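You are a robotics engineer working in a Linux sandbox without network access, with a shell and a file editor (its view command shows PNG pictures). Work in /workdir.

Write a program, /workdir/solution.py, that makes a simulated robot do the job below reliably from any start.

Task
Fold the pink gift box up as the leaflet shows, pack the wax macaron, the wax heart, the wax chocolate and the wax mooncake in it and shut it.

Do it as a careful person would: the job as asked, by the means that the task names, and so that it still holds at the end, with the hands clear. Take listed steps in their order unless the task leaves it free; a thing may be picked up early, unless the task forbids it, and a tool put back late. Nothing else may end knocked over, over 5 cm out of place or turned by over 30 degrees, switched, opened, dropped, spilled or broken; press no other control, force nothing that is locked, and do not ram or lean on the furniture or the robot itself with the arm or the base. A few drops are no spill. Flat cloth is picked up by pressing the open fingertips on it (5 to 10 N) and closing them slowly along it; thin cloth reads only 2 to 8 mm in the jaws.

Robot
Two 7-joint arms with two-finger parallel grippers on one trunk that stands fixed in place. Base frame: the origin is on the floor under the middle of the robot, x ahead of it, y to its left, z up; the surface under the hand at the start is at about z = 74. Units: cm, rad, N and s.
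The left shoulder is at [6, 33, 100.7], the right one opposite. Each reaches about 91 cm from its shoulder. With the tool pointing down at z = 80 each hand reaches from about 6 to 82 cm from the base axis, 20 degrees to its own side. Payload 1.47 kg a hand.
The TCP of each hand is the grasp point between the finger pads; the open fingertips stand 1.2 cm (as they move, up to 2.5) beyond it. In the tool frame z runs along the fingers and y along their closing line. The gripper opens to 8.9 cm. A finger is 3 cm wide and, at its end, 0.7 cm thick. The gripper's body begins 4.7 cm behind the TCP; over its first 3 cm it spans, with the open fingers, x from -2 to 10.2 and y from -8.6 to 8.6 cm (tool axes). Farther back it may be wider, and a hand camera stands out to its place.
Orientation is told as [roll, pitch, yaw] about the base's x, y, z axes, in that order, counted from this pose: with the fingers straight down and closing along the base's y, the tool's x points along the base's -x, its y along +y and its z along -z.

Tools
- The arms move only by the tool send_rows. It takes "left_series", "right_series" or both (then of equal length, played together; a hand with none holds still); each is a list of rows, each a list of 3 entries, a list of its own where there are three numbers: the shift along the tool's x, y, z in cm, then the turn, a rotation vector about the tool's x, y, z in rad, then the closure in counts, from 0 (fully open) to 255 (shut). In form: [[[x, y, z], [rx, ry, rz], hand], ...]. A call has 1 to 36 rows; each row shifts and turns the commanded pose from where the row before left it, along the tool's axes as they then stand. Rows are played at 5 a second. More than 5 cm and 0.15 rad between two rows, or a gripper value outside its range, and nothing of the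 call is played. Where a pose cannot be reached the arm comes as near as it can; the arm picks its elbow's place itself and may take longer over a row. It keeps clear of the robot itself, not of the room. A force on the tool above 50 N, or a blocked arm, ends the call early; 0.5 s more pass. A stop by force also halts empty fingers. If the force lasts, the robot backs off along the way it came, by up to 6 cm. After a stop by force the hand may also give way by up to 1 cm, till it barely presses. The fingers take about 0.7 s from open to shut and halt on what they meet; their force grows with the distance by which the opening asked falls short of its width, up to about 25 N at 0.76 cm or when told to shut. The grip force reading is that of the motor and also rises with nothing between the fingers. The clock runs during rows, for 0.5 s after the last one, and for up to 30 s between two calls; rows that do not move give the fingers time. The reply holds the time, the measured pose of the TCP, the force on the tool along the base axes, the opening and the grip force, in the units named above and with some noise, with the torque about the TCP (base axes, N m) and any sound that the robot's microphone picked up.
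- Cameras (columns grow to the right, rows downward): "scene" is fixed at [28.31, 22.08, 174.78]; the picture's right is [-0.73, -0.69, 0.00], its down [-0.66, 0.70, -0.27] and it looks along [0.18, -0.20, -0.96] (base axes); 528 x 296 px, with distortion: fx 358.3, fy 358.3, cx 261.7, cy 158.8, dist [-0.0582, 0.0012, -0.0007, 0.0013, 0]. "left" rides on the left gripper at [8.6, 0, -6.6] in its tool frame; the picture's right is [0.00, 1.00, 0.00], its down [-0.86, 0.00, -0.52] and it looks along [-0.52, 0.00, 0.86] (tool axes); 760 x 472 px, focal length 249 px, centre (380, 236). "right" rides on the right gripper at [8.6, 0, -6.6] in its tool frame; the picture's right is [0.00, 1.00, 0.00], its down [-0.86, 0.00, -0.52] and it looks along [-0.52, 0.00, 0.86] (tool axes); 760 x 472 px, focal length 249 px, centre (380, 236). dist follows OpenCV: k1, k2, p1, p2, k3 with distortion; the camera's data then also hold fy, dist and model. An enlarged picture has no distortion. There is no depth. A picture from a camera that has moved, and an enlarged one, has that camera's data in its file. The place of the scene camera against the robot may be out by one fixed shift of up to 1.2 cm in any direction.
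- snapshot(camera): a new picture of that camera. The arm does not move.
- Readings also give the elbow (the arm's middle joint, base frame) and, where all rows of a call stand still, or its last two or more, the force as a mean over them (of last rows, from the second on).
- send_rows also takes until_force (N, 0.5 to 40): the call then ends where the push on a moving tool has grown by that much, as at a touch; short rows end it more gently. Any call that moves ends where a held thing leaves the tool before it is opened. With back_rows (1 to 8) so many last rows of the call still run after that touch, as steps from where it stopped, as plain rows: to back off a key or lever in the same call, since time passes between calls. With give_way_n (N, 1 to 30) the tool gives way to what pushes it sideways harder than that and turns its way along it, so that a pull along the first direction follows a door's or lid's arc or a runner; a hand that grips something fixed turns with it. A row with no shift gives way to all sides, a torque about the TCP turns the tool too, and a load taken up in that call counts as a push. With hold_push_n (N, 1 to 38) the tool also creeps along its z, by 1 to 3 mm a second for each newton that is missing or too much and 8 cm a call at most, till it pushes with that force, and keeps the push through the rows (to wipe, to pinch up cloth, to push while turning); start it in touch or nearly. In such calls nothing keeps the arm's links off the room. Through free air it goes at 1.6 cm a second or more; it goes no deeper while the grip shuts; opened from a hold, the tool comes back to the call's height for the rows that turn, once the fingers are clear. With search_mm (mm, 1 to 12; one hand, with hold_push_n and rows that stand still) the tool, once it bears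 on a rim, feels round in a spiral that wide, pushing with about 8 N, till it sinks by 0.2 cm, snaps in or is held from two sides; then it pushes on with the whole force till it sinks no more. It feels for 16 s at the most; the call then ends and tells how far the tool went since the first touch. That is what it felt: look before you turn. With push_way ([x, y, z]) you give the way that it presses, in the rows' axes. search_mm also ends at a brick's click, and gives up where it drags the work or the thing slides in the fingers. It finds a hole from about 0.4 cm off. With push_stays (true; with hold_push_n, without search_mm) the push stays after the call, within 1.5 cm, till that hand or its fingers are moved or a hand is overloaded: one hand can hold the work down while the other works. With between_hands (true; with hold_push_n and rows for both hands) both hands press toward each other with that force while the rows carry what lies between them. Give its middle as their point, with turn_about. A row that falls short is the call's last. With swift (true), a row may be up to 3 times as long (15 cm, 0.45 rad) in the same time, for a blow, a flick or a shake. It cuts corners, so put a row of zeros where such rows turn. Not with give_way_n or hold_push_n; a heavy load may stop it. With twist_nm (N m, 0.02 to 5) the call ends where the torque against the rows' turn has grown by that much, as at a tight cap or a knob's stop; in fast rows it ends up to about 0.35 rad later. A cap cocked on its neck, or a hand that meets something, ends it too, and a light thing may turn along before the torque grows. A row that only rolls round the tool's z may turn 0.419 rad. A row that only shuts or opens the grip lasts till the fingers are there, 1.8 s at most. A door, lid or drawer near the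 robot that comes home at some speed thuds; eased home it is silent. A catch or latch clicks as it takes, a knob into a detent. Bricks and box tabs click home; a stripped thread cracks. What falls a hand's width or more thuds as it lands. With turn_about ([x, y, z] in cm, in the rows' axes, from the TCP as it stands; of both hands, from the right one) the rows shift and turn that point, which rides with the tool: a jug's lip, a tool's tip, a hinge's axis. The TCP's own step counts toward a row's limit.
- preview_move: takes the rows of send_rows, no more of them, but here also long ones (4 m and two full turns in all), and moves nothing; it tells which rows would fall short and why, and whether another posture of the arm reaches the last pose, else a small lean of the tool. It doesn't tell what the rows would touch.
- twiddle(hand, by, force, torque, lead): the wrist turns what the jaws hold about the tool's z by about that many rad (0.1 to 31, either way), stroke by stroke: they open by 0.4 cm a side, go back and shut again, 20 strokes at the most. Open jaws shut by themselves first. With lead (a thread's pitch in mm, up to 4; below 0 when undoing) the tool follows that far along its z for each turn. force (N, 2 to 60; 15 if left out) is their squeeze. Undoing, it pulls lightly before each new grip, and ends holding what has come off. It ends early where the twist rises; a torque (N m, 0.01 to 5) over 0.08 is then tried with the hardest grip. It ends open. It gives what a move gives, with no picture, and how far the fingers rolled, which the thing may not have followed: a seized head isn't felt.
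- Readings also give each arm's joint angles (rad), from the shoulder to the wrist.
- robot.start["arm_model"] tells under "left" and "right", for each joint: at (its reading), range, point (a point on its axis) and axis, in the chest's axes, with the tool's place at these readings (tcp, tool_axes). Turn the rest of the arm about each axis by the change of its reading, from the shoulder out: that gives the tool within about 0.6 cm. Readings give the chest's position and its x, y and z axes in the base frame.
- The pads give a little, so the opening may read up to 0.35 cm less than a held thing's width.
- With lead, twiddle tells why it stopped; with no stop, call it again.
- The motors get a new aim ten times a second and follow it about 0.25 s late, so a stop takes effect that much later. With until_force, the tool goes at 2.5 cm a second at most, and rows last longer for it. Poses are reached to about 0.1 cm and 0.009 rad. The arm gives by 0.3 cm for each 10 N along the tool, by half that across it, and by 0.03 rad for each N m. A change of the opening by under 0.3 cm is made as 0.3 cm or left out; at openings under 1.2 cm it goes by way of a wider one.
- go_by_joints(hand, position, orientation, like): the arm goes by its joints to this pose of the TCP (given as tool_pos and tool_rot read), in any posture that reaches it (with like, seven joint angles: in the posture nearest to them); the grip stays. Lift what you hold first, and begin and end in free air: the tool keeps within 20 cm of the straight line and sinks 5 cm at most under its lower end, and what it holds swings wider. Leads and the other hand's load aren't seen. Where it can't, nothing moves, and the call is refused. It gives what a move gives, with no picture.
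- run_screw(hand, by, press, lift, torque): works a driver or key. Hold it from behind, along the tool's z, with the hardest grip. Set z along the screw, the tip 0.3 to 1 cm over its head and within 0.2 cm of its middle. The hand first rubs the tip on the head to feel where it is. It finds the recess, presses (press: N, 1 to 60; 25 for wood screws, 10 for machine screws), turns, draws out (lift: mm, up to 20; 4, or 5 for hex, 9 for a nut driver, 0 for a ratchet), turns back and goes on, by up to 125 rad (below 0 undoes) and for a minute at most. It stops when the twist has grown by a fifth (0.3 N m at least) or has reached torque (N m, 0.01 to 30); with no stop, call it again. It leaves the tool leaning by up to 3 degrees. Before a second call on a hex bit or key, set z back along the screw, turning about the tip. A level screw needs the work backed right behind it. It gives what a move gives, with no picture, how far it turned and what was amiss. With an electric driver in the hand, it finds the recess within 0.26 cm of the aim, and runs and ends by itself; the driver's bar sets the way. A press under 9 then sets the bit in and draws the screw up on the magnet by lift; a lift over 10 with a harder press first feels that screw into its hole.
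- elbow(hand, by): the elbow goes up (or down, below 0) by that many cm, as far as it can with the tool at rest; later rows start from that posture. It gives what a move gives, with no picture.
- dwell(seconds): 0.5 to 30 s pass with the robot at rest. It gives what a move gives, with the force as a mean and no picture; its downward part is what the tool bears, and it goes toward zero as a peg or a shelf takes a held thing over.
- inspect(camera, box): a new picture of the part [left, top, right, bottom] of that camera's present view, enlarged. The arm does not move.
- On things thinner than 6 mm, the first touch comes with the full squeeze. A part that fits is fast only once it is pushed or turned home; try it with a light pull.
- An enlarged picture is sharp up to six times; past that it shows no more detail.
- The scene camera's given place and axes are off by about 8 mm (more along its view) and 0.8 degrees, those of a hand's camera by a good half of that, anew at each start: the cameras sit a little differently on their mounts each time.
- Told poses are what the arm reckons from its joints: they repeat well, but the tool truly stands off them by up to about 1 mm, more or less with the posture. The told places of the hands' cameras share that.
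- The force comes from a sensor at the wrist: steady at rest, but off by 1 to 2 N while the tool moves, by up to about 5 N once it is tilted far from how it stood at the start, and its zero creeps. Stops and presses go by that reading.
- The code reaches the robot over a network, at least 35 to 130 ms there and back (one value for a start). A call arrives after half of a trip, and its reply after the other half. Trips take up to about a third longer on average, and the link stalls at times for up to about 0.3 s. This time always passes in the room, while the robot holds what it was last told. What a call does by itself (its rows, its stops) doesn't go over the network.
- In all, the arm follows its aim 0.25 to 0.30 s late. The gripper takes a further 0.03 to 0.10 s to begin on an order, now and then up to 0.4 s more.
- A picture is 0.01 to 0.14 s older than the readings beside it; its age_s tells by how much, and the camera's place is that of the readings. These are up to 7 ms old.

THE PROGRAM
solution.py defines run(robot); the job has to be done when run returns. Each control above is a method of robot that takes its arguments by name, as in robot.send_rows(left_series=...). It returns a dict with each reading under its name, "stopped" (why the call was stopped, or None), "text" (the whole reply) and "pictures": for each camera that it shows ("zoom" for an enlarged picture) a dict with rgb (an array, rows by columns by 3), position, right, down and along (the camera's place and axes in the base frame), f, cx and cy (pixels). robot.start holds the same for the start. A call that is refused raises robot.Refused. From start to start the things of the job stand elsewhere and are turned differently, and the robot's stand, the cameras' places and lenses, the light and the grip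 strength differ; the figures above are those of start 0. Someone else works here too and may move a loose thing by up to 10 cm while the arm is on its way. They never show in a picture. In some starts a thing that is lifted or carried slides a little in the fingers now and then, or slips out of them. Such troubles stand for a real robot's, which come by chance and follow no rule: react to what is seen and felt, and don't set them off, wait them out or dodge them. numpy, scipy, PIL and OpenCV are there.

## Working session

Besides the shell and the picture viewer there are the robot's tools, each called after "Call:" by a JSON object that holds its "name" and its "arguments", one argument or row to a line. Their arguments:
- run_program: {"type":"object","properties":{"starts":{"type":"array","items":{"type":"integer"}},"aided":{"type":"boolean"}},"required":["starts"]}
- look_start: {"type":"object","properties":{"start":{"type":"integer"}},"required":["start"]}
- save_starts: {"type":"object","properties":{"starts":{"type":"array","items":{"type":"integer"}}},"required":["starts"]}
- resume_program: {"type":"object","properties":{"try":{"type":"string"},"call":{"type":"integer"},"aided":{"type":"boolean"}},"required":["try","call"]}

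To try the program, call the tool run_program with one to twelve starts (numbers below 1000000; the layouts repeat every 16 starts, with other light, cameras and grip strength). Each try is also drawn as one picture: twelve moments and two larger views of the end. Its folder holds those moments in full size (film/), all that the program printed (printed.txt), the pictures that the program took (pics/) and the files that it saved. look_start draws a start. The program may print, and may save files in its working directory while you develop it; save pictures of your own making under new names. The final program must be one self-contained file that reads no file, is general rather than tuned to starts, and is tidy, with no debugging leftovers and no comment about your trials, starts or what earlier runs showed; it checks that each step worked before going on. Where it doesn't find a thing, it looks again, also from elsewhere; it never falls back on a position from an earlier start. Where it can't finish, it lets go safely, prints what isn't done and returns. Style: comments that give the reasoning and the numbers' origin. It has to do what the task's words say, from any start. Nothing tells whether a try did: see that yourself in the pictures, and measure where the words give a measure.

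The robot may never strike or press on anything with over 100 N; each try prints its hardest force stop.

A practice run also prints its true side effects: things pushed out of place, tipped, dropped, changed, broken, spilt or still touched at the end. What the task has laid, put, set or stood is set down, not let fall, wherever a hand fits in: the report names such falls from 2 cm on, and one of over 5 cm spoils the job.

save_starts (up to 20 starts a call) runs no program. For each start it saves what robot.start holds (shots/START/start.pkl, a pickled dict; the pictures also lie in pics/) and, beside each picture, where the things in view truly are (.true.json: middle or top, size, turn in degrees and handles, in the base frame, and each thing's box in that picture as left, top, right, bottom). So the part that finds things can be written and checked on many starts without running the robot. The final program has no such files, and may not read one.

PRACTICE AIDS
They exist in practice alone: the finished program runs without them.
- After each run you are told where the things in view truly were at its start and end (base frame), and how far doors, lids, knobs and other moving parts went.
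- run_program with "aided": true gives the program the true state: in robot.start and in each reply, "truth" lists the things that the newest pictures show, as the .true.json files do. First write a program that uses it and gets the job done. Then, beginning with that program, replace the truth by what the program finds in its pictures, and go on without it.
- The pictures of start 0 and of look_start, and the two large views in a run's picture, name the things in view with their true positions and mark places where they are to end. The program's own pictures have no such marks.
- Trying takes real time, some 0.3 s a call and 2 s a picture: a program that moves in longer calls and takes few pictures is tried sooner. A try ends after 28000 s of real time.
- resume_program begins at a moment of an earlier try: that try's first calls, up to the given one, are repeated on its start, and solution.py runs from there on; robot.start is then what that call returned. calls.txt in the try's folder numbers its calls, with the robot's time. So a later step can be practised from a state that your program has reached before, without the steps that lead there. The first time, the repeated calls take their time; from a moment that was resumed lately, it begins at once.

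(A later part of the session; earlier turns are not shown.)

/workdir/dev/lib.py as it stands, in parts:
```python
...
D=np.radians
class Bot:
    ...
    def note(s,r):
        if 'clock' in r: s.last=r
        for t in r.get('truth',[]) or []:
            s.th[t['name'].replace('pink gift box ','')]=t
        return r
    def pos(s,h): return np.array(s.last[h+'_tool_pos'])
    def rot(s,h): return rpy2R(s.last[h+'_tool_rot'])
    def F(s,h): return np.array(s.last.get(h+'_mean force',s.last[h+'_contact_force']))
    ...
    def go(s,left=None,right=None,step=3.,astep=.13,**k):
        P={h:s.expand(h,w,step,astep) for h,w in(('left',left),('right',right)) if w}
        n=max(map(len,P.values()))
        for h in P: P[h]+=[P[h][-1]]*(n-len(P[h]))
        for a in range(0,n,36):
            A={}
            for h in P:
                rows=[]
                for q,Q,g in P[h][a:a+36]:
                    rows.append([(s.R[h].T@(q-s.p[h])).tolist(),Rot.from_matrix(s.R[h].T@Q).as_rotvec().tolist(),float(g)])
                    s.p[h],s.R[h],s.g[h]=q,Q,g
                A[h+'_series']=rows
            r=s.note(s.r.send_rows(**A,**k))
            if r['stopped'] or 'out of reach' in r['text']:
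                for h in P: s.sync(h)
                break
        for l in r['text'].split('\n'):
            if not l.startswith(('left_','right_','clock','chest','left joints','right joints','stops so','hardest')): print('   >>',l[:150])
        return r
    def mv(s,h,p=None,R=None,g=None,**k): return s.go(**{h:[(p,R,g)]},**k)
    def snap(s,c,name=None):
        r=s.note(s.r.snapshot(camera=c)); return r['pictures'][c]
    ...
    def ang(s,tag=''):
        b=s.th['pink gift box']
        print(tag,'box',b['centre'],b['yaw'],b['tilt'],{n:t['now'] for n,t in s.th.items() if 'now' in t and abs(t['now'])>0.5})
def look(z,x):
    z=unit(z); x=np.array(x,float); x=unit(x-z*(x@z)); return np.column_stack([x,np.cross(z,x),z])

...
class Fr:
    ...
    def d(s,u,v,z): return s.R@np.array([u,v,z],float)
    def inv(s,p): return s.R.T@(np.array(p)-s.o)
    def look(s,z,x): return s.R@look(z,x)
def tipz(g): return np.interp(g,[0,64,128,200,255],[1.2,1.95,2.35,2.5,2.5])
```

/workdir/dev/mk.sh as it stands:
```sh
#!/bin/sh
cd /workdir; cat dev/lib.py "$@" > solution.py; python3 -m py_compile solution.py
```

Call:
{"name": "run_program", "arguments": {
  "starts": [2],
  "aided": true
}}

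```text
start 2: the program ran to its end; ended at 57 s after 37 calls; force stops 0; side effects: sweet box is still touched; picture: runs/006_start2/film.png
truly, at the start (base frame, cm): pink gift box middle [48.9, -6.1, 74.1], turned 177.0 degrees; wax macaron middle [53.3, 21.7, 75.0], turned -23.0 degrees; pink gift box inside top [48.9, -6.3, 74.3], turned 177.0 degrees; wax heart middle [69.8, 13.6, 74.9], turned -86.0 degrees; wax chocolate middle [51.3, -37.0, 74.8], turned 177.0 degrees; wax mooncake middle [69.6, -29.9, 74.9], turned -21.0 degrees; core pin middle [47.0, 30.5, 77.3], turned -90.0 degrees; pink gift box inner wall middle [49.5, 6.3, 74.1], turned to 0.0 degrees (shut 90.0, open 0.0); pink gift box right lid wing middle [39.5, -21.1, 74.1], turned to 0.0 degrees (shut 90.0, open 0.0); pink gift box wall top middle [49.4, 4.1, 74.1], turned to -0.0 degrees (shut 90.0, open 0.0); pink gift box right front ear middle [39.7, 2.4, 74.1], turned to -0.0 degrees (shut 90.0, open 0.0); pink gift box lid middle [48.1, -21.3, 74.1], turned to -0.0 degrees (shut 90.0, open 0.0); pink gift box front wall middle [49.3, 1.8, 74.1], turned to -0.0 degrees (shut 90.0, open 0.0); core pin middle [47.0, 34.5, 77.3], turned -90.0 degrees; pink gift box lid flap middle [47.7, -28.2, 74.1], turned to 0.0 degrees (shut 90.0, open 0.0); pink gift box right back ear middle [38.9, -13.4, 74.1], turned to 0.0 degrees (shut 90.0, open 0.0)
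truly, at the end (base frame, cm): pink gift box middle [49.0, -6.2, 74.1], turned 177.0 degrees; wax macaron middle [53.3, 21.7, 75.0], turned -23.0 degrees; pink gift box inside top [49.0, -6.3, 74.3], turned 177.0 degrees; wax heart middle [69.8, 13.6, 74.9], turned -86.0 degrees; wax chocolate middle [51.3, -37.0, 74.8], turned 177.0 degrees; wax mooncake middle [69.6, -29.9, 74.9], turned -21.0 degrees; pink gift box left side middle [58.6, -6.7, 74.1], turned to 0.0 degrees (shut 90.0, open 0.0); pink gift box front wall middle [49.4, 1.7, 74.1], turned to 0.0 degrees (shut 90.0, open 0.0); pink gift box left back ear middle [58.1, -14.4, 74.1], turned to 0.0 degrees (shut 90.0, open 0.0); pink gift box wall top middle [49.5, 4.0, 74.2], turned to -0.0 degrees (shut 90.0, open 0.0); pink gift box inner wall middle [49.6, 6.2, 74.2], turned to -0.0 degrees (shut 90.0, open 0.0); pink gift box right side middle [39.4, -5.7, 74.1], turned to 0.0 degrees (shut 90.0, open 0.0); pink gift box left front ear middle [58.9, 1.3, 74.2], turned to 0.0 degrees (shut 90.0, open 0.0); pink gift box right front ear middle [39.8, 2.3, 74.2], turned to 0.0 degrees (shut 90.0, open 0.0); pink gift box back wall middle [48.6, -14.0, 74.1], turned to 0.0 degrees (shut 90.0, open 0.0); pink gift box left lid wing middle [56.8, -22.0, 74.2], turned to 0.0 degrees (shut 90.0, open 0.0)
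truly, parts that move: pink gift box inner wall turns from 90 (shut) to 0 (open) degrees: 0 at the start, 0 to 0 on the way, -0 at the end; pink gift box right lid wing turns from 90 (shut) to 0 (open) degrees: 0 at the start, 0 to 0 on the way, 0 at the end; pink gift box wall top turns from 90 (shut) to 0 (open) degrees: -0 at the start, -0 to -0 on the way, -0 at the end; pink gift box right front ear turns from 90 (shut) to 0 (open) degrees: -0 at the start, -0 to -0 on the way, 0 at the end; pink gift box lid turns from 90 (shut) to 0 (open) degrees: -0 at the start, -0 to -0 on the way, 0 at the end; pink gift box front wall turns from 90 (shut) to 0 (open) degrees: -0 at the start, -0 to -0 on the way, 0 at the end; pink gift box lid flap turns from 90 (shut) to 0 (open) degrees: 0 at the start, 0 to 0 on the way, -0 at the end; pink gift box right back ear turns from 90 (shut) to 0 (open) degrees: 0 at the start, 0 to 0 on the way, 0 at the end
he force on the tool changed by as much as was asked; the commanded pose now lies on the row's line, as far along as t
g200 right t=22.6 p [ 65.98 -20.04  76.51] err [0. 0. 0.] F [ 0.03 -0.15  0.22] w 1.94 0.0
[ 65.98 -20.04  76.51] [ 0.1 -0.3  0.1]
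   >> stopped in row 8 (right hand): the force on the tool changed by as much as was asked; the commanded pose now lies on the row's line, as far along as t
g255 right t=26.8 p [ 66.04 -20.02  76.43] err [0.01 0.01 0.  ] F [-0.28 -0.19  0.33] w 0.0 21.1
[ 66.03 -20.03  76.43] [-0.3 -0.4  0.5]
 right t=28.3 p [ 66.06 -20.02  76.42] err [0.03 0.01 0.09] F [-0.4  -0.2   2.31] w 0.0 21.1
 right t=29.8 p [ 66.05 -20.02  76.42] err [0.02 0.01 0.19] F [ 0.74 -0.06  3.49] w 0.0 20.8
 right t=31.3 p [ 66.05 -20.02  76.42] err [0.02 0.01 0.29] F [-2.56 -0.71  6.25] w 0.0 21.2
   >> stopped in row 10 (right hand): the force on the tool changed by as much as was asked; the commanded pose now lies on the row's line, as far along as 
card right t=37.2 p [ 48.26 -18.02  76.73] err [0. 0. 0.] F [-0.03 -0.33  0.46] w 0.0 22.2
   >> stopped in row 6 (left hand): the force on the tool changed by as much as was asked; the commanded pose now lies on the row's line, as far along as th
 left t=46.7 p [49.04 -2.98 77.16] err [0. 0. 0.] F [0.  0.1 0.5] w 0.0 22.0
 left t=48.5 p [49.14 -3.03 77.12] err [ 0.1  -0.05 -0.04] F [-2.94  1.57  9.16] w 0.0 22.2
 right t=55.2 p [61.72 -9.8  77.25] err [-0.01 -0.02  0.05] F [ 0.  -0.5  0.2] w 0.0 21.5
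[0.862, 0.791, -0.581, 1.62, 0.524, 0.894, 1.705]
   >> stopped in row 7 (right hand): the force on the tool changed by as much as was asked; the commanded pose now lies on the row's line, as far along as t
 right t=57.2 p [61.71 -9.7  76.44] err [0. 0. 0.] F [ 0.2 -0.2  0. ] w 0.0 20.8
dict_keys(['pink gift box', 'wax macaron', 'inside', 'wax heart', 'wax chocolate', 'wax mooncake', 'core pin', 'inner wall', 'right lid wing', 'wall top', 'right front ear', 'lid', 'front wall', 'lid flap', 'right back ear', 'left lid wing', 'left back ear', 'left side', 'pin block', 'back wall', 'left front ear', 'right side'])
['pink gift box', 'wax macaron', 'pink gift box inside', 'wax heart', 'wax chocolate', 'wax mooncake', 'pink gift box left side', 'pink gift box front wall', 'pink gift box left back ear', 'pink gift box wall top', 'pink gift box inner wall', 'pink gift box right side', 'pink gift box left front ear', 'pink gift box right front ear', 'pink gift box back wall', 'pink gift box left lid wing']
```

```bash
cd /workdir; grep -v '>>' runs/006_start2/printed.txt | head -8; tail -3 runs/006_start2/calls.txt; python3 dev/vis.py 6 '*' 3 0.8
```

```text
g0 right t=10.3 p [ 66.06 -19.96  75.23] err [ 0.03  0.   -0.01] F [-0.21 -0.11  0.48] w 8.89 0.1
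[ 66.03 -19.96  75.24] [-0.2 -0.1  0.1]
g64 right t=14.9 p [ 66.   -20.08  75.94] err [ 0.   -0.01  0.  ] F [-0.01 -0.05  0.2 ] w 6.65 0.1
[ 66.   -20.07  75.94] [ 0.1 -0.2  0.4]
g128 right t=19.2 p [ 66.03 -19.95  76.38] err [0. 0. 0.] F [-0.21 -0.1   0.41] w 4.45 0.0
[ 66.03 -19.95  76.38] [ 0.  -0.1  0.4]
g200 right t=22.6 p [ 65.98 -20.04  76.51] err [0. 0. 0.] F [ 0.03 -0.15  0.22] w 1.94 0.0
[ 65.98 -20.04  76.51] [ 0.1 -0.3  0.1]
35 57.3 s snapshot
36 57.3 s snapshot
37 57.4 s snapshot
```

View /workdir/view/a.png

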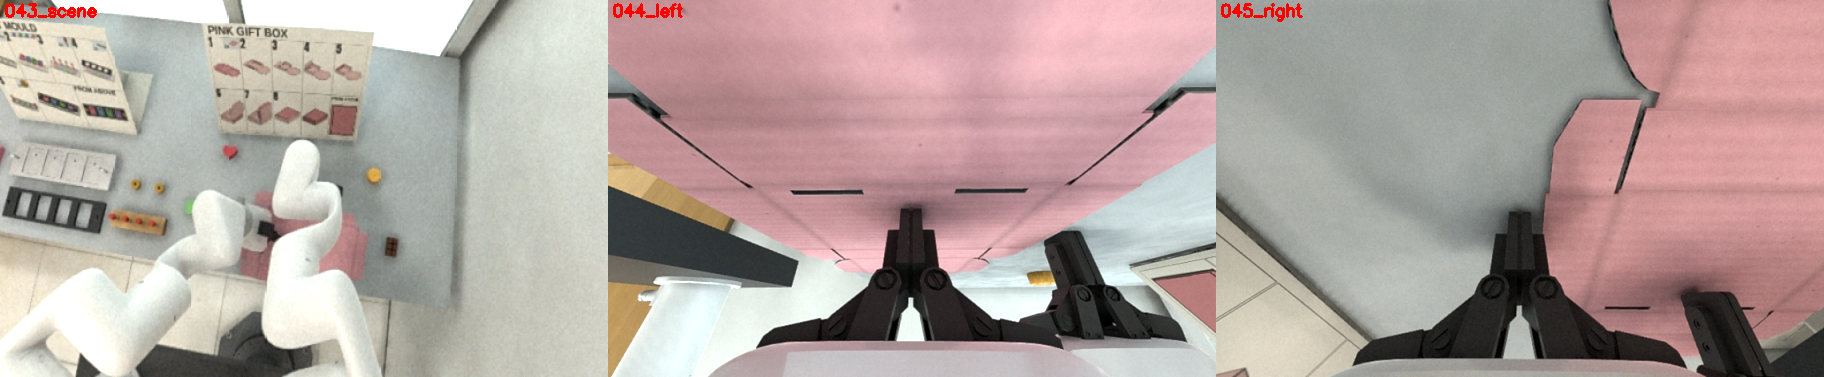

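```bash
cd /workdir; cat > dev/e04.py <<'E'
def run(robot):
    b=Bot(robot)
    B=Fr(b)
    def log(t): print(t,'tip',B.inv(b.pos('right')+2.43*b.rot('right')[:,2]),'F',B.R.T@b.F('right'),'FL',B.R.T@b.F('left'),end=' '); b.ang()
    z=b.p['right'][2]-74+0.04
    b.mv('right',B(-12.6,3,z)); log('near')
    b.mv('right',B(-11,3,z),step=.1,until_force=2.5); b.mv('right'); log('touch')
    u0=B.inv(b.p['right'])[0]
    for du in (.1,.2):
        b.mv('right',B(u0+du,3,z)); log('in')
    for a in (4,8,12,20,30,40,50,60):
        b.mv('right',B(u0+.2+3.9*(1-np.cos(D(a))),3,z+3.9*np.sin(D(a)))); log(a)
    b.snap('right'); b.snap('left')
    for u in (-9.5,-9,-8.5,-8):
        b.mv('right',B(u,3,z+3.3)); log(u)
    b.snap('right'); 
    b.mv('right',B(-14,3,z+3.3)); log('off')
    robot.dwell(seconds=10); b.mv('right'); log('off')
    b.snap('right'); 
E
dev/mk.sh dev/e04.py
```

```text
(no output)
```

Call:
{"name": "resume_program", "arguments": {
  "try": "006_start2",
  "call": 37,
  "aided": true
}}

```text
start 2: the program ran to its end; ended at 85 s after 24 calls; force stops 0; side effects: sweet box is still touched; picture: runs/007_start2/film.png
truly, at the start (base frame, cm): pink gift box middle [48.9, -6.1, 74.1], turned 177.0 degrees; wax macaron middle [53.3, 21.7, 75.0], turned -23.0 degrees; pink gift box inside top [48.9, -6.3, 74.3], turned 177.0 degrees; wax heart middle [69.8, 13.6, 74.9], turned -86.0 degrees; wax chocolate middle [51.3, -37.0, 74.8], turned 177.0 degrees; wax mooncake middle [69.6, -29.9, 74.9], turned -21.0 degrees; core pin middle [47.0, 30.5, 77.3], turned -90.0 degrees; pink gift box inner wall middle [49.5, 6.3, 74.1], turned to 0.0 degrees (shut 90.0, open 0.0); pink gift box right lid wing middle [39.5, -21.1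, 74.1], turned to 0.0 degrees (shut 90.0, open 0.0); pink gift box wall top middle [49.4, 4.1, 74.1], turned to -0.0 degrees (shut 90.0, open 0.0); pink gift box right front ear middle [39.7, 2.4, 74.1], turned to -0.0 degrees (shut 90.0, open 0.0); pink gift box lid middle [48.1, -21.3, 74.1], turned to -0.0 degrees (shut 90.0, open 0.0); pink gift box front wall middle [49.3, 1.8, 74.1], turned to -0.0 degrees (shut 90.0, open 0.0); core pin middle [47.0, 34.5, 77.3], turned -90.0 degrees; pink gift box lid flap middle [47.7, -28.2, 74.1], turned to 0.0 degrees (shut 90.0, open 0.0); pink gift box right back ear middle [38.9, -13.4, 74.1], turned to 0.0 degrees (shut 90.0, open 0.0)
truly, at the end (base frame, cm): pink gift box middle [49.0, -6.2, 74.1], turned 177.0 degrees; wax macaron middle [53.3, 21.7, 75.0], turned -23.0 degrees; pink gift box inside top [49.0, -6.3, 74.3], turned 177.0 degrees; wax heart middle [69.8, 13.6, 74.9], turned -86.0 degrees; wax chocolate middle [51.3, -37.0, 74.8], turned 177.0 degrees; wax mooncake middle [69.6, -29.9, 74.9], turned -21.0 degrees; pink gift box front wall middle [49.4, 1.7, 74.1], turned to 0.0 degrees (shut 90.0, open 0.0); pink gift box wall top middle [49.5, 4.0, 74.2], turned to -0.0 degrees (shut 90.0, open 0.0); pink gift box left side middle [58.6, -6.7, 74.1], turned to 0.0 degrees (shut 90.0, open 0.0); pink gift box left back ear middle [58.2, -14.5, 74.2], turned to 0.1 degrees (shut 90.0, open 0.0); pink gift box inner wall middle [49.6, 6.2, 74.2], turned to -0.0 degrees (shut 90.0, open 0.0); pink gift box right side middle [39.4, -5.7, 74.1], turned to 0.0 degrees (shut 90.0, open 0.0); pink gift box left front ear middle [59.0, 1.3, 74.2], turned to 0.1 degrees (shut 90.0, open 0.0); pink gift box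 right front ear middle [39.8, 2.3, 74.2], turned to 0.0 degrees (shut 90.0, open 0.0); pink gift box back wall middle [48.6, -14.0, 74.1], turned to 0.0 degrees (shut 90.0, open 0.0); pink gift box left lid wing middle [56.8, -22.1, 74.2], turned to 0.0 degrees (shut 90.0, open 0.0)
truly, parts that move: pink gift box inner wall turns from 90 (shut) to 0 (open) degrees: 0 at the start, 0 to 0 on the way, -0 at the end; pink gift box right lid wing turns from 90 (shut) to 0 (open) degrees: 0 at the start, 0 to 0 on the way, 0 at the end; pink gift box wall top turns from 90 (shut) to 0 (open) degrees: -0 at the start, -0 to -0 on the way, -0 at the end; pink gift box right front ear turns from 90 (shut) to 0 (open) degrees: -0 at the start, -0 to -0 on the way, 0 at the end; pink gift box lid turns from 90 (shut) to 0 (open) degrees: -0 at the start, -0 to -0 on the way, 0 at the end; pink gift box front wall turns from 90 (shut) to 0 (open) degrees: -0 at the start, -0 to -0 on the way, 0 at the end; pink gift box lid flap turns from 90 (shut) to 0 (open) degrees: 0 at the start, 0 to 0 on the way, -0 at the end; pink gift box right back ear turns from 90 (shut) to 0 (open) degrees: 0 at the start, 0 to 0 on the way, 0 at the end
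near tip [-12.57   3.06   0.01] F [0.09 0.2  0.  ] FL [ 1.98 -1.4  10.3 ]  box [49.0, -6.2, 74.1] 177.0 0 {}
   >> stopped in row 9 (right hand): the force on the tool changed by as much as was asked; the commanded pose now lies on the row's line, as far along as t
touch tip [-11.95   3.05   0.26] F [0.65 0.74 3.35] FL [ 1.93 -1.2  10.03]  box [49.0, -6.2, 74.1] 177.0 0 {}
in tip [-11.94   3.06   0.21] F [2.28 2.32 7.  ] FL [ 1.67 -1.21  9.7 ]  box [49.0, -6.2, 74.1] 177.0 0 {}
in tip [-11.95   3.06   0.21] F [0.6  1.93 6.8 ] FL [ 1.67 -1.21 10.  ]  box [49.0, -6.2, 74.1] 177.0 0 {}
4 tip [-11.86   2.99   0.29] F [-1.53  0.62  2.5 ] FL [ 1.87 -1.2  10.1 ]  box [49.0, -6.2, 74.1] 177.0 0 {}
8 tip [-11.66   3.04   0.37] F [-0.11  0.19 -0.2 ] FL [ 1.97 -1.2  10.1 ]  box [49.0, -6.2, 74.1] 177.0 0 {}
12 tip [-11.69   3.03   0.63] F [ 0.08  0.4  -0.3 ] FL [ 1.97 -1.3  10.2 ]  box [49.0, -6.2, 74.1] 177.0 0 {}
20 tip [-11.54   2.96   1.2 ] F [ 0.09  0.2  -0.1 ] FL [ 1.86 -1.1  10.  ]  box [49.0, -6.2, 74.1] 177.0 0 {}
30 tip [-11.2    3.01   1.79] F [-0.3   0.08  0.  ] FL [ 1.86 -1.1   9.8 ]  box [49.0, -6.2, 74.1] 177.0 0 {}
40 tip [-10.81   2.99   2.33] F [ 0.09  0.2  -0.3 ] FL [ 1.56 -1.12  9.5 ]  box [49.0, -6.2, 74.1] 177.0 0 {}
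50 tip [-10.37   3.     2.82] F [-0.12  0.29 -0.1 ] FL [ 1.75 -0.91  9.8 ]  box [49.0, -6.2, 74.1] 177.0 0 {}
60 tip [-9.85  2.98  3.22] F [-0.02  0.4   0.  ] FL [ 1.66 -1.01  9.7 ]  box [49.0, -6.2, 74.1] 177.0 0 {}
-9.5 tip [-9.55  2.93  3.11] F [0.09 0.11 0.  ] FL [ 1.66 -1.01 10.1 ]  box [49.0, -6.2, 74.1] 177.0 0 {}
-9 tip [-9.    3.05  3.17] F [ 0.   0.  -0.1] FL [ 2.17 -1.19 10.1 ]  box [49.0, -6.2, 74.1] 177.0 0 {}
-8.5 tip [-8.5   3.01  3.15] F [-0.11  0.19  0.  ] FL [ 2.17 -1.29 10.  ]  box [49.0, -6.2, 74.1] 177.0 0 {}
-8 tip [-8.08  2.99  3.21] F [-0.01  0.2  -0.2 ] FL [ 2.08 -1.39 10.2 ]  box [49.0, -6.2, 74.1] 177.0 0 {}
off tip [-13.95   2.99   3.09] F [ 0.12 -0.29 -0.3 ] FL [ 2.07 -1.19 10.  ]  box [49.0, -6.2, 74.1] 177.0 0 {}
off tip [-13.97   3.02   3.14] F [-0.03  0.17  0.05] FL [ 1.87 -1.15 10.11]  box [49.0, -6.2, 74.1] 177.0 0 {}
```

```bash
cd /workdir
sed -i 's/\[1.2,1.95,2.35,2.5,2.5\]/[1.24,1.94,2.38,2.51,2.43]/' dev/lib.py
cat > dev/e04.py <<'E'
def run(robot):
    b=Bot(robot)
    B=Fr(b)
    off=np.array([0,0,2.43])
    def tip(): return B.inv(b.pos('right')+b.rot('right')@off)
    def log(t): print(t,'tip',tip(),'F',B.R.T@b.F('right'),b.last['right_width'],b.th['left side']['now'],b.th['pink gift box']['centre'])
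    def to(u,v,z,R=None,g=None,**k):
        R=b.R['right'] if R is None else R
        b.mv('right',B(u,v,z)-R@off,R,g,**k)
    for u in np.arange(-12.6,-11.85,.1):
        to(u,3,0.0); log('outer %.1f'%u)
    to(-13,3,1)
    R=B.look([-.08,0,-1],[0,1,0]); sg=np.sign(R[:,1]@B.d(-1,0,0))
    to(-10,3,3,R,100); to(-10,3,3)
    off=np.array([0,sg*b.last['right_width']/2,tipz(100)])
    to(-12.2,3,1.); to(-12.2,3,-1,step=.1,until_force=1.5); log('down'); z=tip()[2]
    for u in np.arange(-11.9,-11.25,.1):
        to(u,3,z); log('pad %.1f'%u)
    b.snap('right')
    for a in (4,8,12,20,30,40,50):
        to(u+3.9*(1-np.cos(D(a))),3,z+3.9*np.sin(D(a))); log(a)
    b.snap('right')
    to(-13,3,z+3.9*np.sin(D(a))); log('off')
E
dev/mk.sh dev/e04.py
```

```text
(no output)
```

Call:
{"name": "resume_program", "arguments": {
  "try": "006_start2",
  "call": 37,
  "aided": true
}}

```text
start 2: the program ran to its end; ended at 80 s after 30 calls; force stops 0; side effects: sweet box is still touched; picture: runs/008_start2/film.png
truly, at the start (base frame, cm): pink gift box middle [48.9, -6.1, 74.1], turned 177.0 degrees; wax macaron middle [53.3, 21.7, 75.0], turned -23.0 degrees; pink gift box inside top [48.9, -6.3, 74.3], turned 177.0 degrees; wax heart middle [69.8, 13.6, 74.9], turned -86.0 degrees; wax chocolate middle [51.3, -37.0, 74.8], turned 177.0 degrees; wax mooncake middle [69.6, -29.9, 74.9], turned -21.0 degrees; core pin middle [47.0, 30.5, 77.3], turned -90.0 degrees; pink gift box inner wall middle [49.5, 6.3, 74.1], turned to 0.0 degrees (shut 90.0, open 0.0); pink gift box right lid wing middle [39.5, -21.1, 74.1], turned to 0.0 degrees (shut 90.0, open 0.0); pink gift box wall top middle [49.4, 4.1, 74.1], turned to -0.0 degrees (shut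 90.0, open 0.0); pink gift box right front ear middle [39.7, 2.4, 74.1], turned to -0.0 degrees (shut 90.0, open 0.0); pink gift box lid middle [48.1, -21.3, 74.1], turned to -0.0 degrees (shut 90.0, open 0.0); pink gift box front wall middle [49.3, 1.8, 74.1], turned to -0.0 degrees (shut 90.0, open 0.0); core pin middle [47.0, 34.5, 77.3], turned -90.0 degrees; pink gift box lid flap middle [47.7, -28.2, 74.1], turned to 0.0 degrees (shut 90.0, open 0.0); pink gift box right back ear middle [38.9, -13.4, 74.1], turned to 0.0 degrees (shut 90.0, open 0.0)
truly, at the end (base frame, cm): pink gift box middle [49.0, -6.2, 74.1], turned 177.0 degrees; wax macaron middle [53.3, 21.7, 75.0], turned -23.0 degrees; pink gift box inside top [48.9, -6.4, 74.3], turned 177.0 degrees; wax heart middle [69.8, 13.6, 74.9], turned -86.0 degrees; wax chocolate middle [51.3, -37.0, 74.8], turned 177.0 degrees; wax mooncake middle [69.6, -29.9, 74.9], turned -21.0 degrees; pink gift box front wall middle [49.4, 1.7, 74.1], turned to 0.0 degrees (shut 90.0, open 0.0); pink gift box left side middle [58.6, -6.7, 74.2], turned to 1.3 degrees (shut 90.0, open 0.0); pink gift box left back ear middle [58.1, -14.5, 74.2], turned to 0.0 degrees (shut 90.0, open 0.0); pink gift box wall top middle [49.5, 4.0, 74.2], turned to -0.0 degrees (shut 90.0, open 0.0); pink gift box inner wall middle [49.6, 6.2, 74.2], turned to -0.0 degrees (shut 90.0, open 0.0); pink gift box right side middle [39.4, -5.7, 74.1], turned to 0.0 degrees (shut 90.0, open 0.0); pink gift box left front ear middle [59.0, 1.3, 74.2], turned to 0.0 degrees (shut 90.0, open 0.0); pink gift box right front ear middle [39.8, 2.3, 74.2], turned to 0.0 degrees (shut 90.0, open 0.0); pink gift box back wall middle [48.5, -14.1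, 74.1], turned to 0.0 degrees (shut 90.0, open 0.0); pink gift box left lid wing middle [56.7, -22.1, 74.2], turned to 0.0 degrees (shut 90.0, open 0.0)
truly, parts that move: pink gift box inner wall turns from 90 (shut) to 0 (open) degrees: 0 at the start, 0 to 0 on the way, -0 at the end; pink gift box right lid wing turns from 90 (shut) to 0 (open) degrees: 0 at the start, 0 to 0 on the way, 0 at the end; pink gift box wall top turns from 90 (shut) to 0 (open) degrees: -0 at the start, -0 to -0 on the way, -0 at the end; pink gift box right front ear turns from 90 (shut) to 0 (open) degrees: -0 at the start, -0 to -0 on the way, 0 at the end; pink gift box lid turns from 90 (shut) to 0 (open) degrees: -0 at the start, -0 to -0 on the way, -0 at the end; pink gift box front wall turns from 90 (shut) to 0 (open) degrees: -0 at the start, -0 to -0 on the way, 0 at the end; pink gift box lid flap turns from 90 (shut) to 0 (open) degrees: 0 at the start, 0 to 0 on the way, 0 at the end; pink gift box right back ear turns from 90 (shut) to 0 (open) degrees: 0 at the start, 0 to 0 on the way, 0 at the end
outer -12.6 tip [-12.53   3.07   0.04] F [-0.01  0.1  -0.1 ] 0.0 0.0 [49.0, -6.2, 74.1]
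outer -12.5 tip [-12.53   3.06   0.05] F [-0.11  0.09 -0.1 ] 0.0 0.0 [49.0, -6.2, 74.1]
outer -12.4 tip [-12.4    3.12   0.01] F [-0.02  0.4  -0.1 ] 0.0 0.0 [49.0, -6.2, 74.1]
outer -12.3 tip [-12.27   3.14   0.04] F [-0.11  0.19  0.  ] 0.0 0.0 [49.0, -6.2, 74.1]
outer -12.2 tip [-12.18   3.05   0.  ] F [-0.09 -0.11  0.  ] 0.0 0.0 [49.0, -6.2, 74.1]
outer -12.1 tip [-12.16   3.06   0.08] F [-2.29 -0.22 -0.4 ] 0.0 0.8 [49.0, -6.2, 74.1]
outer -12.0 tip [-12.16   3.07   0.07] F [-2.7  -0.14  0.1 ] 0.0 0.5 [49.0, -6.2, 74.1]
outer -11.9 tip [-12.1    3.16   0.05] F [-3.86  1.1   0.  ] 0.0 0.5 [48.9, -6.2, 74.1]
   >> stopped in row 5 (right hand): the force on the tool changed by as much as was asked; the commanded pose now lies on the row's line, as far along as t
down tip [-12.14   3.05   0.79] F [0.08 0.4  0.1 ] 5.43 1.3 [48.9, -6.2, 74.1]
pad -11.9 tip [-11.92   2.97   0.79] F [-0.21  0.19 -0.1 ] 5.4 1.3 [48.9, -6.2, 74.1]
pad -11.8 tip [-11.81   3.     0.8 ] F [-0.03  0.5   0.1 ] 5.4 1.3 [48.9, -6.2, 74.1]
pad -11.7 tip [-11.72   3.     0.83] F [-0.11  0.09  0.2 ] 5.4 1.3 [48.9, -6.2, 74.1]
pad -11.6 tip [-11.63   3.03   0.79] F [-0.81  0.26  0.7 ] 5.4 1.3 [48.9, -6.2, 74.1]
pad -11.5 tip [-11.58   3.04   0.82] F [-0.11  0.19 -0.2 ] 5.4 1.3 [48.9, -6.2, 74.1]
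pad -11.4 tip [-11.45   3.07   0.81] F [-0.3   0.08  0.1 ] 5.4 1.3 [48.9, -6.2, 74.1]
pad -11.3 tip [-11.32   2.97   0.83] F [-0.31  0.18 -0.1 ] 5.4 1.3 [48.9, -6.2, 74.1]
4 tip [-11.3    2.98   1.05] F [-0.01  0.2  -0.1 ] 5.4 1.3 [49.0, -6.2, 74.1]
8 tip [-11.27   2.97   1.3 ] F [-0.01  0.2   0.  ] 5.4 1.3 [49.0, -6.2, 74.1]
12 tip [-11.26   2.99   1.62] F [-0.01  0.2  -0.2 ] 5.4 1.3 [49.0, -6.2, 74.1]
20 tip [-11.05   3.03   2.1 ] F [-0.22  0.29  0.  ] 5.4 1.3 [49.0, -6.2, 74.1]
30 tip [-10.72   3.05   2.7 ] F [ 0.11 -0.09  0.  ] 5.4 1.3 [49.0, -6.2, 74.1]
40 tip [-10.34   3.     3.3 ] F [-0.21  0.19 -0.1 ] 5.4 1.3 [49.0, -6.2, 74.1]
50 tip [-9.92  3.05  3.73] F [-0.22  0.39 -0.2 ] 5.4 1.3 [49.0, -6.2, 74.1]
off tip [-12.98   2.97   3.78] F [-0.31  0.18  0.1 ] 5.4 1.3 [49.0, -6.2, 74.1]
```

```bash
cd /workdir; cat > dev/e04.py <<'E'
def run(robot):
    b=Bot(robot)
    B=Fr(b)
    off=np.array([0,0,2.43])
    def tip(): return B.inv(b.pos('right')+b.rot('right')@off)
    def log(t): print(t,'tip',tip(),'F',B.R.T@b.F('right'),b.th['left side']['now'],b.th['pink gift box']['centre'],b.th['pink gift box']['tilt'])
    def to(u,v,z,R=None,g=None,**k):
        R=b.R['right'] if R is None else R
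        b.mv('right',B(u,v,z)-R@off,R,g,**k)
    to(-12.5,3,-.05)
    u=-11.95
    to(u,3,-.05,step=.15); log('in')
    for a in (3,6,10,15,20,30,40):
        to(u+3.9*(1-np.cos(D(a))),3,3.9*np.sin(D(a)),step=.2); log(a)
    b.snap('right')
    for u,z in ((-10.5,2.6),(-10,2.6),(-9.5,2.7),(-9,2.7),(-8.5,2.7)):
        to(u,3,z); b.mv('right'); log(u)
    b.snap('right')
    for u in (-9.5,-10.5,-11.5,-13):
        to(u,3,2.7); b.mv('right'); log(u)
    b.note(robot.dwell(seconds=20)); log('wait')
    for u,z in ((-12,1.5),(-10,2),(-9,2.5),(-8,2.7),(-7,2.8),(-6.5,2.8),(-6,2.6)):
        to(u,3,z); b.mv('right'); log(u)
    b.snap('right')
    for u in (-7,-8,-9,-10,-12):
        to(u,3,2.7); b.mv('right'); log(u)
    b.note(robot.dwell(seconds=20)); log('wait')
    b.snap('right')
E
dev/mk.sh dev/e04.py
```

```text
(no output)
```

Call:
{"name": "resume_program", "arguments": {
  "try": "006_start2",
  "call": 37,
  "aided": true
}}

```text
start 2: the program ran to its end; ended at 140 s after 57 calls; force stops 0; side effects: sweet box is still touched; picture: runs/009_start2/film.png
truly, at the start (base frame, cm): pink gift box middle [48.9, -6.1, 74.1], turned 177.0 degrees; wax macaron middle [53.3, 21.7, 75.0], turned -23.0 degrees; pink gift box inside top [48.9, -6.3, 74.3], turned 177.0 degrees; wax heart middle [69.8, 13.6, 74.9], turned -86.0 degrees; wax chocolate middle [51.3, -37.0, 74.8], turned 177.0 degrees; wax mooncake middle [69.6, -29.9, 74.9], turned -21.0 degrees; core pin middle [47.0, 30.5, 77.3], turned -90.0 degrees; pink gift box inner wall middle [49.5, 6.3, 74.1], turned to 0.0 degrees (shut 90.0, open 0.0); pink gift box right lid wing middle [39.5, -21.1, 74.1], turned to 0.0 degrees (shut 90.0, open 0.0); pink gift box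 wall top middle [49.4, 4.1, 74.1], turned to -0.0 degrees (shut 90.0, open 0.0); pink gift box right front ear middle [39.7, 2.4, 74.1], turned to -0.0 degrees (shut 90.0, open 0.0); pink gift box lid middle [48.1, -21.3, 74.1], turned to -0.0 degrees (shut 90.0, open 0.0); pink gift box front wall middle [49.3, 1.8, 74.1], turned to -0.0 degrees (shut 90.0, open 0.0); core pin middle [47.0, 34.5, 77.3], turned -90.0 degrees; pink gift box lid flap middle [47.7, -28.2, 74.1], turned to 0.0 degrees (shut 90.0, open 0.0); pink gift box right back ear middle [38.9, -13.4, 74.1], turned to 0.0 degrees (shut 90.0, open 0.0)
truly, at the end (base frame, cm): pink gift box middle [49.0, -6.2, 74.1], turned 176.0 degrees; wax macaron middle [53.3, 21.7, 75.0], turned -23.0 degrees; pink gift box inside top [48.9, -6.4, 74.3], turned 176.0 degrees; wax heart middle [69.8, 13.6, 74.9], turned -86.0 degrees; wax chocolate middle [51.3, -37.0, 74.8], turned 177.0 degrees; wax mooncake middle [69.6, -29.9, 74.9], turned -21.0 degrees; pink gift box front wall middle [49.4, 1.7, 74.1], turned to 0.0 degrees (shut 90.0, open 0.0); pink gift box left side middle [58.6, -6.8, 74.1], turned to 0.0 degrees (shut 90.0, open 0.0); pink gift box left back ear middle [58.0, -14.6, 74.2], turned to 0.0 degrees (shut 90.0, open 0.0); pink gift box wall top middle [49.6, 3.9, 74.2], turned to -0.0 degrees (shut 90.0, open 0.0); pink gift box inner wall middle [49.7, 6.2, 74.2], turned to -0.0 degrees (shut 90.0, open 0.0); pink gift box right side middle [39.4, -5.6, 74.1], turned to 0.0 degrees (shut 90.0, open 0.0); pink gift box left front ear middle [59.0, 1.2, 74.2], turned to 0.0 degrees (shut 90.0, open 0.0); pink gift box right front ear middle [39.9, 2.4, 74.2], turned to 0.0 degrees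 (shut 90.0, open 0.0); pink gift box back wall middle [48.5, -14.1, 74.1], turned to 0.0 degrees (shut 90.0, open 0.0); pink gift box left lid wing middle [56.6, -22.2, 74.2], turned to 0.0 degrees (shut 90.0, open 0.0)
truly, parts that move: pink gift box inner wall turns from 90 (shut) to 0 (open) degrees: 0 at the start, 0 to 0 on the way, -0 at the end; pink gift box right lid wing turns from 90 (shut) to 0 (open) degrees: 0 at the start, 0 to 0 on the way, 0 at the end; pink gift box wall top turns from 90 (shut) to 0 (open) degrees: -0 at the start, -0 to -0 on the way, -0 at the end; pink gift box right front ear turns from 90 (shut) to 0 (open) degrees: -0 at the start, -0 to -0 on the way, 0 at the end; pink gift box lid turns from 90 (shut) to 0 (open) degrees: -0 at the start, -0 to -0 on the way, -0 at the end; pink gift box front wall turns from 90 (shut) to 0 (open) degrees: -0 at the start, -0 to -0 on the way, 0 at the end; pink gift box lid flap turns from 90 (shut) to 0 (open) degrees: 0 at the start, 0 to 0 on the way, 0 at the end; pink gift box right back ear turns from 90 (shut) to 0 (open) degrees: 0 at the start, 0 to 0 on the way, 0 at the end
in tip [-12.11   3.11   0.01] F [-4.34  0.57  0.6 ] 0.0 [49.0, -6.2, 74.1] 0
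3 tip [-12.05   3.18   0.19] F [-4.13  0.48 -0.9 ] 2.6 [48.9, -6.2, 74.1] 0
6 tip [-12.02   3.18   0.39] F [-4.24  0.58 -1.5 ] 5.7 [48.9, -6.2, 74.1] 0
10 tip [-11.97   3.24   0.56] F [-3.84  0.7  -1.6 ] 7.6 [48.9, -6.2, 74.1] 0
15 tip [-11.76   3.1    1.04] F [-0.02  0.3  -0.2 ] 0.0 [48.9, -6.2, 74.1] 0
20 tip [-11.65   3.16   1.3 ] F [0.09 0.2  0.1 ] 0.0 [48.9, -6.2, 74.1] 0
30 tip [-11.43   3.1    1.89] F [-0.2  -0.01 -0.1 ] 0.0 [48.9, -6.2, 74.1] 0
40 tip [-10.95   3.07   2.45] F [-0.01  0.2   0.2 ] 0.0 [48.9, -6.2, 74.1] 0
-10.5 tip [-10.48   3.08   2.58] F [-0.11  0.18 -0.05] 0.0 [48.9, -6.2, 74.1] 0
-10 tip [-9.99  3.09  2.57] F [-0.05  0.18 -0.05] 0.0 [48.9, -6.2, 74.1] 0
-9.5 tip [-9.49  3.06  2.7 ] F [-0.06  0.15 -0.04] 0.0 [48.9, -6.2, 74.1] 0
-9 tip [-8.94  3.08  2.68] F [-0.07  0.17 -0.08] 0.0 [48.9, -6.2, 74.1] 0
-8.5 tip [-8.5   3.06  2.7 ] F [-0.06  0.24  0.04] 0.0 [48.9, -6.2, 74.1] 0
-9.5 tip [-9.44  3.14  2.62] F [0.08 0.1  0.  ] 0.0 [48.9, -6.2, 74.1] 0
-10.5 tip [-10.4    3.06   2.68] F [-0.02  0.21 -0.14] 0.0 [48.9, -6.2, 74.1] 0
-11.5 tip [-11.46   3.1    2.63] F [ 0.05  0.13 -0.25] 0.0 [48.9, -6.2, 74.1] 0
-13 tip [-12.94   3.04   2.71] F [ 0.01  0.23 -0.05] 0.0 [48.9, -6.2, 74.1] 0
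wait tip [-12.94   3.04   2.71] F [-0.04  0.23 -0.07] 0.0 [48.9, -6.2, 74.1] 0
-12 tip [-11.93   3.05   1.47] F [-0.1   0.06 -0.11] 0.0 [48.9, -6.2, 74.1] 0
-10 tip [-9.98  3.12  1.95] F [-0.25  0.31 -0.16] 0.0 [48.9, -6.2, 74.1] 0
-9 tip [-8.92  3.11  2.46] F [-0.1   0.02 -0.18] 0.0 [48.9, -6.2, 74.1] 0
-8 tip [-7.95  3.06  2.67] F [-0.21  0.08 -0.12] 0.0 [48.9, -6.2, 74.1] 0
-7 tip [-6.98  3.07  2.73] F [-0.12  0.12 -0.02] 0.0 [48.9, -6.2, 74.1] 0
-6.5 tip [-6.48  3.05  2.74] F [-0.1   0.19  0.01] 0.0 [48.9, -6.2, 74.1] 0
-6 tip [-6.01  3.07  2.58] F [-0.09  0.32 -0.06] 0.0 [48.9, -6.2, 74.1] 0
-7 tip [-7.01  3.11  2.68] F [ 0.08  0.24 -0.09] 0.0 [48.9, -6.2, 74.1] 0
-8 tip [-7.92  3.1   2.64] F [-0.01  0.15 -0.1 ] 0.0 [48.9, -6.2, 74.1] 0
-9 tip [-8.96  3.08  2.65] F [ 0.05  0.2  -0.07] 0.0 [48.9, -6.2, 74.1] 0
-10 tip [-9.95  3.11  2.64] F [-0.    0.2  -0.19] 0.0 [48.9, -6.2, 74.1] 0
-12 tip [-11.91   3.08   2.68] F [ 0.03  0.26 -0.06] 0.0 [48.9, -6.2, 74.1] 0
wait tip [-11.91   3.08   2.68] F [ 0.03  0.26 -0.03] 0.0 [49.0, -6.2, 74.1] 0
```

```bash
cd /workdir; cat >> dev/lib.py <<'E'
class H:
    """one hand, driven by a point on its fingers, in the box frame"""
    def __init__(s,b,h,B): s.b=b; s.h=h; s.B=B; s.off=np.array([0,0,2.43])
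    def tip(s): return s.B.inv(s.b.pos(s.h)+s.b.rot(s.h)@s.off)
    def cmd(s): return s.B.inv(s.b.p[s.h]+s.b.R[s.h]@s.off)
    def F(s): return s.B.R.T@s.b.F(s.h)
    def w(s,p,R=None,g=None):
        R=s.b.R[s.h] if R is None else R
        return (s.B(*p)-R@s.off,R,g)
    def to(s,p,R=None,g=None,**k): return s.b.go(**{s.h:[s.w(p,R,g)]},**k)
    def path(s,ps,**k): return s.b.go(**{s.h:[s.w(p) for p in ps]},**k)
    def by(s,d,**k): return s.to(s.cmd()+d,**k)
    def log(s,t,*parts):
        x=s.b.th['pink gift box']
        print(t,s.h[0],'tip',s.tip(),'F',np.round(s.F(),1),[s.b.th[p]['now'] for p in parts],x['centre'],x['yaw'],x['tilt'])
E
sed -i "s/'stops so','hardest'))/'stops so','hardest')) and 'as much as was asked' not in l/" dev/lib.py
cat > dev/e04.py <<'E'
def run(robot):
    b=Bot(robot)
    B=Fr(b); L=H(b,'left',B); Rt=H(b,'right',B)
    L.by([0,0,2]); L.off[2]=tipz(64)
    L.to([2,-1,2],g=64); L.to([2,-1,-1],step=.2,until_force=3); L.by([0,0,-.8]); L.log('hold')
    log=lambda t:Rt.log(t,'left side')
    Rt.to([-12.6,2,-.05])
    u=-11.7
    Rt.to([u,2,-.05],step=.15); log('in')
    for a in (3,6,10,15,20,30,40):
        Rt.to([u+3.9*(1-np.cos(D(a))),2,3.9*np.sin(D(a))],step=.2); log(a)
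    if b.th['left side']['now']<10: return
    b.snap('right')
    for u,z in ((-10.,2.5),(-9.5,2.5),(-9,2.5),(-8.5,2.5)):
        Rt.to([u,2,z]); b.mv('right'); log(u)
    b.snap('right')
    for u in (-9.5,-10.5,-11.5,-13):
        Rt.to([u,2,2.5]); b.mv('right'); log(u)
    b.note(robot.dwell(seconds=20)); log('wait')
    for u,z in ((-12,1.5),(-10,2),(-9,2.5),(-8,2.7),(-7,2.8),(-6.5,2.8),(-6,2.6)):
        Rt.to([u,2,z]); b.mv('right'); log(u)
    b.snap('right')
    for u in (-7,-8,-9,-10,-12):
        Rt.to([u,2,2.7]); b.mv('right'); log(u)
    b.note(robot.dwell(seconds=20)); log('wait')
    b.snap('right')
E
dev/mk.sh dev/e04.py
```

```text
(no output)
```

Call:
{"name": "resume_program", "arguments": {
  "try": "006_start2",
  "call": 37,
  "aided": true
}}

```text
start 2: the program ran to its end; ended at 73 s after 13 calls; force stops 0; side effects: sweet box is still touched; picture: runs/010_start2/film.png
truly, at the start (base frame, cm): pink gift box middle [48.9, -6.1, 74.1], turned 177.0 degrees; wax macaron middle [53.3, 21.7, 75.0], turned -23.0 degrees; pink gift box inside top [48.9, -6.3, 74.3], turned 177.0 degrees; wax heart middle [69.8, 13.6, 74.9], turned -86.0 degrees; wax chocolate middle [51.3, -37.0, 74.8], turned 177.0 degrees; wax mooncake middle [69.6, -29.9, 74.9], turned -21.0 degrees; core pin middle [47.0, 30.5, 77.3], turned -90.0 degrees; pink gift box inner wall middle [49.5, 6.3, 74.1], turned to 0.0 degrees (shut 90.0, open 0.0); pink gift box right lid wing middle [39.5, -21.1, 74.1], turned to 0.0 degrees (shut 90.0, open 0.0); pink gift box wall top middle [49.4, 4.1, 74.1], turned to -0.0 degrees (shut 90.0, open 0.0); pink gift box right front ear middle [39.7, 2.4, 74.1], turned to -0.0 degrees (shut 90.0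, open 0.0); pink gift box lid middle [48.1, -21.3, 74.1], turned to -0.0 degrees (shut 90.0, open 0.0); pink gift box front wall middle [49.3, 1.8, 74.1], turned to -0.0 degrees (shut 90.0, open 0.0); core pin middle [47.0, 34.5, 77.3], turned -90.0 degrees; pink gift box lid flap middle [47.7, -28.2, 74.1], turned to 0.0 degrees (shut 90.0, open 0.0); pink gift box right back ear middle [38.9, -13.4, 74.1], turned to 0.0 degrees (shut 90.0, open 0.0)
truly, at the end (base frame, cm): pink gift box middle [48.9, -6.2, 74.1], turned 176.0 degrees; wax macaron middle [53.3, 21.7, 75.0], turned -23.0 degrees; pink gift box inside top [48.9, -6.4, 74.3], turned 176.0 degrees; wax heart middle [69.8, 13.6, 74.9], turned -86.0 degrees; wax chocolate middle [51.3, -37.0, 74.8], turned 177.0 degrees; wax mooncake middle [69.6, -29.9, 74.9], turned -21.0 degrees; pink gift box left side middle [58.5, -6.8, 74.1], turned to 0.0 degrees (shut 90.0, open 0.0); pink gift box front wall middle [49.4, 1.6, 74.1], turned to 0.0 degrees (shut 90.0, open 0.0); pink gift box left back ear middle [58.0, -14.6, 74.1], turned to 0.0 degrees (shut 90.0, open 0.0); pink gift box right side middle [39.3, -5.7, 74.1], turned to 0.0 degrees (shut 90.0, open 0.0); pink gift box wall top middle [49.5, 3.9, 74.2], turned to -0.0 degrees (shut 90.0, open 0.0); pink gift box right front ear middle [39.8, 2.3, 74.2], turned to 0.0 degrees (shut 90.0, open 0.0); pink gift box back wall middle [48.4, -14.1, 74.1], turned to 0.0 degrees (shut 90.0, open 0.0); pink gift box inner wall middle [49.6, 6.2, 74.2], turned to -0.0 degrees (shut 90.0, open 0.0); pink gift box left front ear middle [58.9, 1.1, 74.2], turned to 0.0 degrees (shut 90.0, open 0.0); pink gift box right back ear middle [38.8, -13.4, 74.2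], turned to 0.0 degrees (shut 90.0, open 0.0)
truly, parts that move: pink gift box inner wall turns from 90 (shut) to 0 (open) degrees: 0 at the start, 0 to 0 on the way, -0 at the end; pink gift box right lid wing turns from 90 (shut) to 0 (open) degrees: 0 at the start, 0 to 0 on the way, 0 at the end; pink gift box wall top turns from 90 (shut) to 0 (open) degrees: -0 at the start, -0 to -0 on the way, -0 at the end; pink gift box right front ear turns from 90 (shut) to 0 (open) degrees: -0 at the start, -0 to -0 on the way, 0 at the end; pink gift box lid turns from 90 (shut) to 0 (open) degrees: -0 at the start, -0 to -0 on the way, -0 at the end; pink gift box front wall turns from 90 (shut) to 0 (open) degrees: -0 at the start, -0 to -0 on the way, 0 at the end; pink gift box lid flap turns from 90 (shut) to 0 (open) degrees: 0 at the start, 0 to 0 on the way, 0 at the end; pink gift box right back ear turns from 90 (shut) to 0 (open) degrees: 0 at the start, 0 to 0 on the way, 0 at the end
hold l tip [ 2.06 -0.95  0.95] F [ 3.1 -1.9 13.4] [] [49.0, -6.2, 74.1] 177.0 0
in r tip [-12.01   2.08   0.04] F [-7.8  0.3 -0.2] [0.4] [48.9, -6.2, 74.1] 177.0 0
3 r tip [-11.99   2.1    0.21] F [-7.5 -0.3 -0.7] [3.2] [48.9, -6.2, 74.1] 177.0 0
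6 r tip [-11.96   2.14   0.4 ] F [-7.7  0.3 -1. ] [5.7] [48.9, -6.2, 74.1] 177.0 0
10 r tip [-11.92   2.15   0.64] F [-7.5  0.3 -1.3] [9.3] [48.9, -6.2, 74.1] 177.0 0
15 r tip [-11.86   2.16   0.93] F [-7.3  0.5 -1.9] [13.5] [48.9, -6.2, 74.1] 177.0 0
20 r tip [-11.49   2.09   1.4 ] F [0.1 0.3 0. ] [0.0] [48.9, -6.2, 74.1] 176.0 0
30 r tip [-11.2    1.99   1.97] F [-0.   0.3 -0.1] [0.0] [48.9, -6.2, 74.1] 176.0 0
40 r tip [-10.8    2.03   2.54] F [-0.1 -0.   0.1] [0.0] [48.9, -6.2, 74.1] 176.0 0
```

```bash
cd /workdir
sed -i 's/L.by(\[0,0,-.8\])/L.by([0,0,-1.4])/; s/u=-11.7$/u=-11.35/; s/(3,6,10,15,20,30,40)/(5,10,15,18,21,24,28,33,40)/' dev/e04.py; dev/mk.sh dev/e04.py
```

```text
(no output)
```

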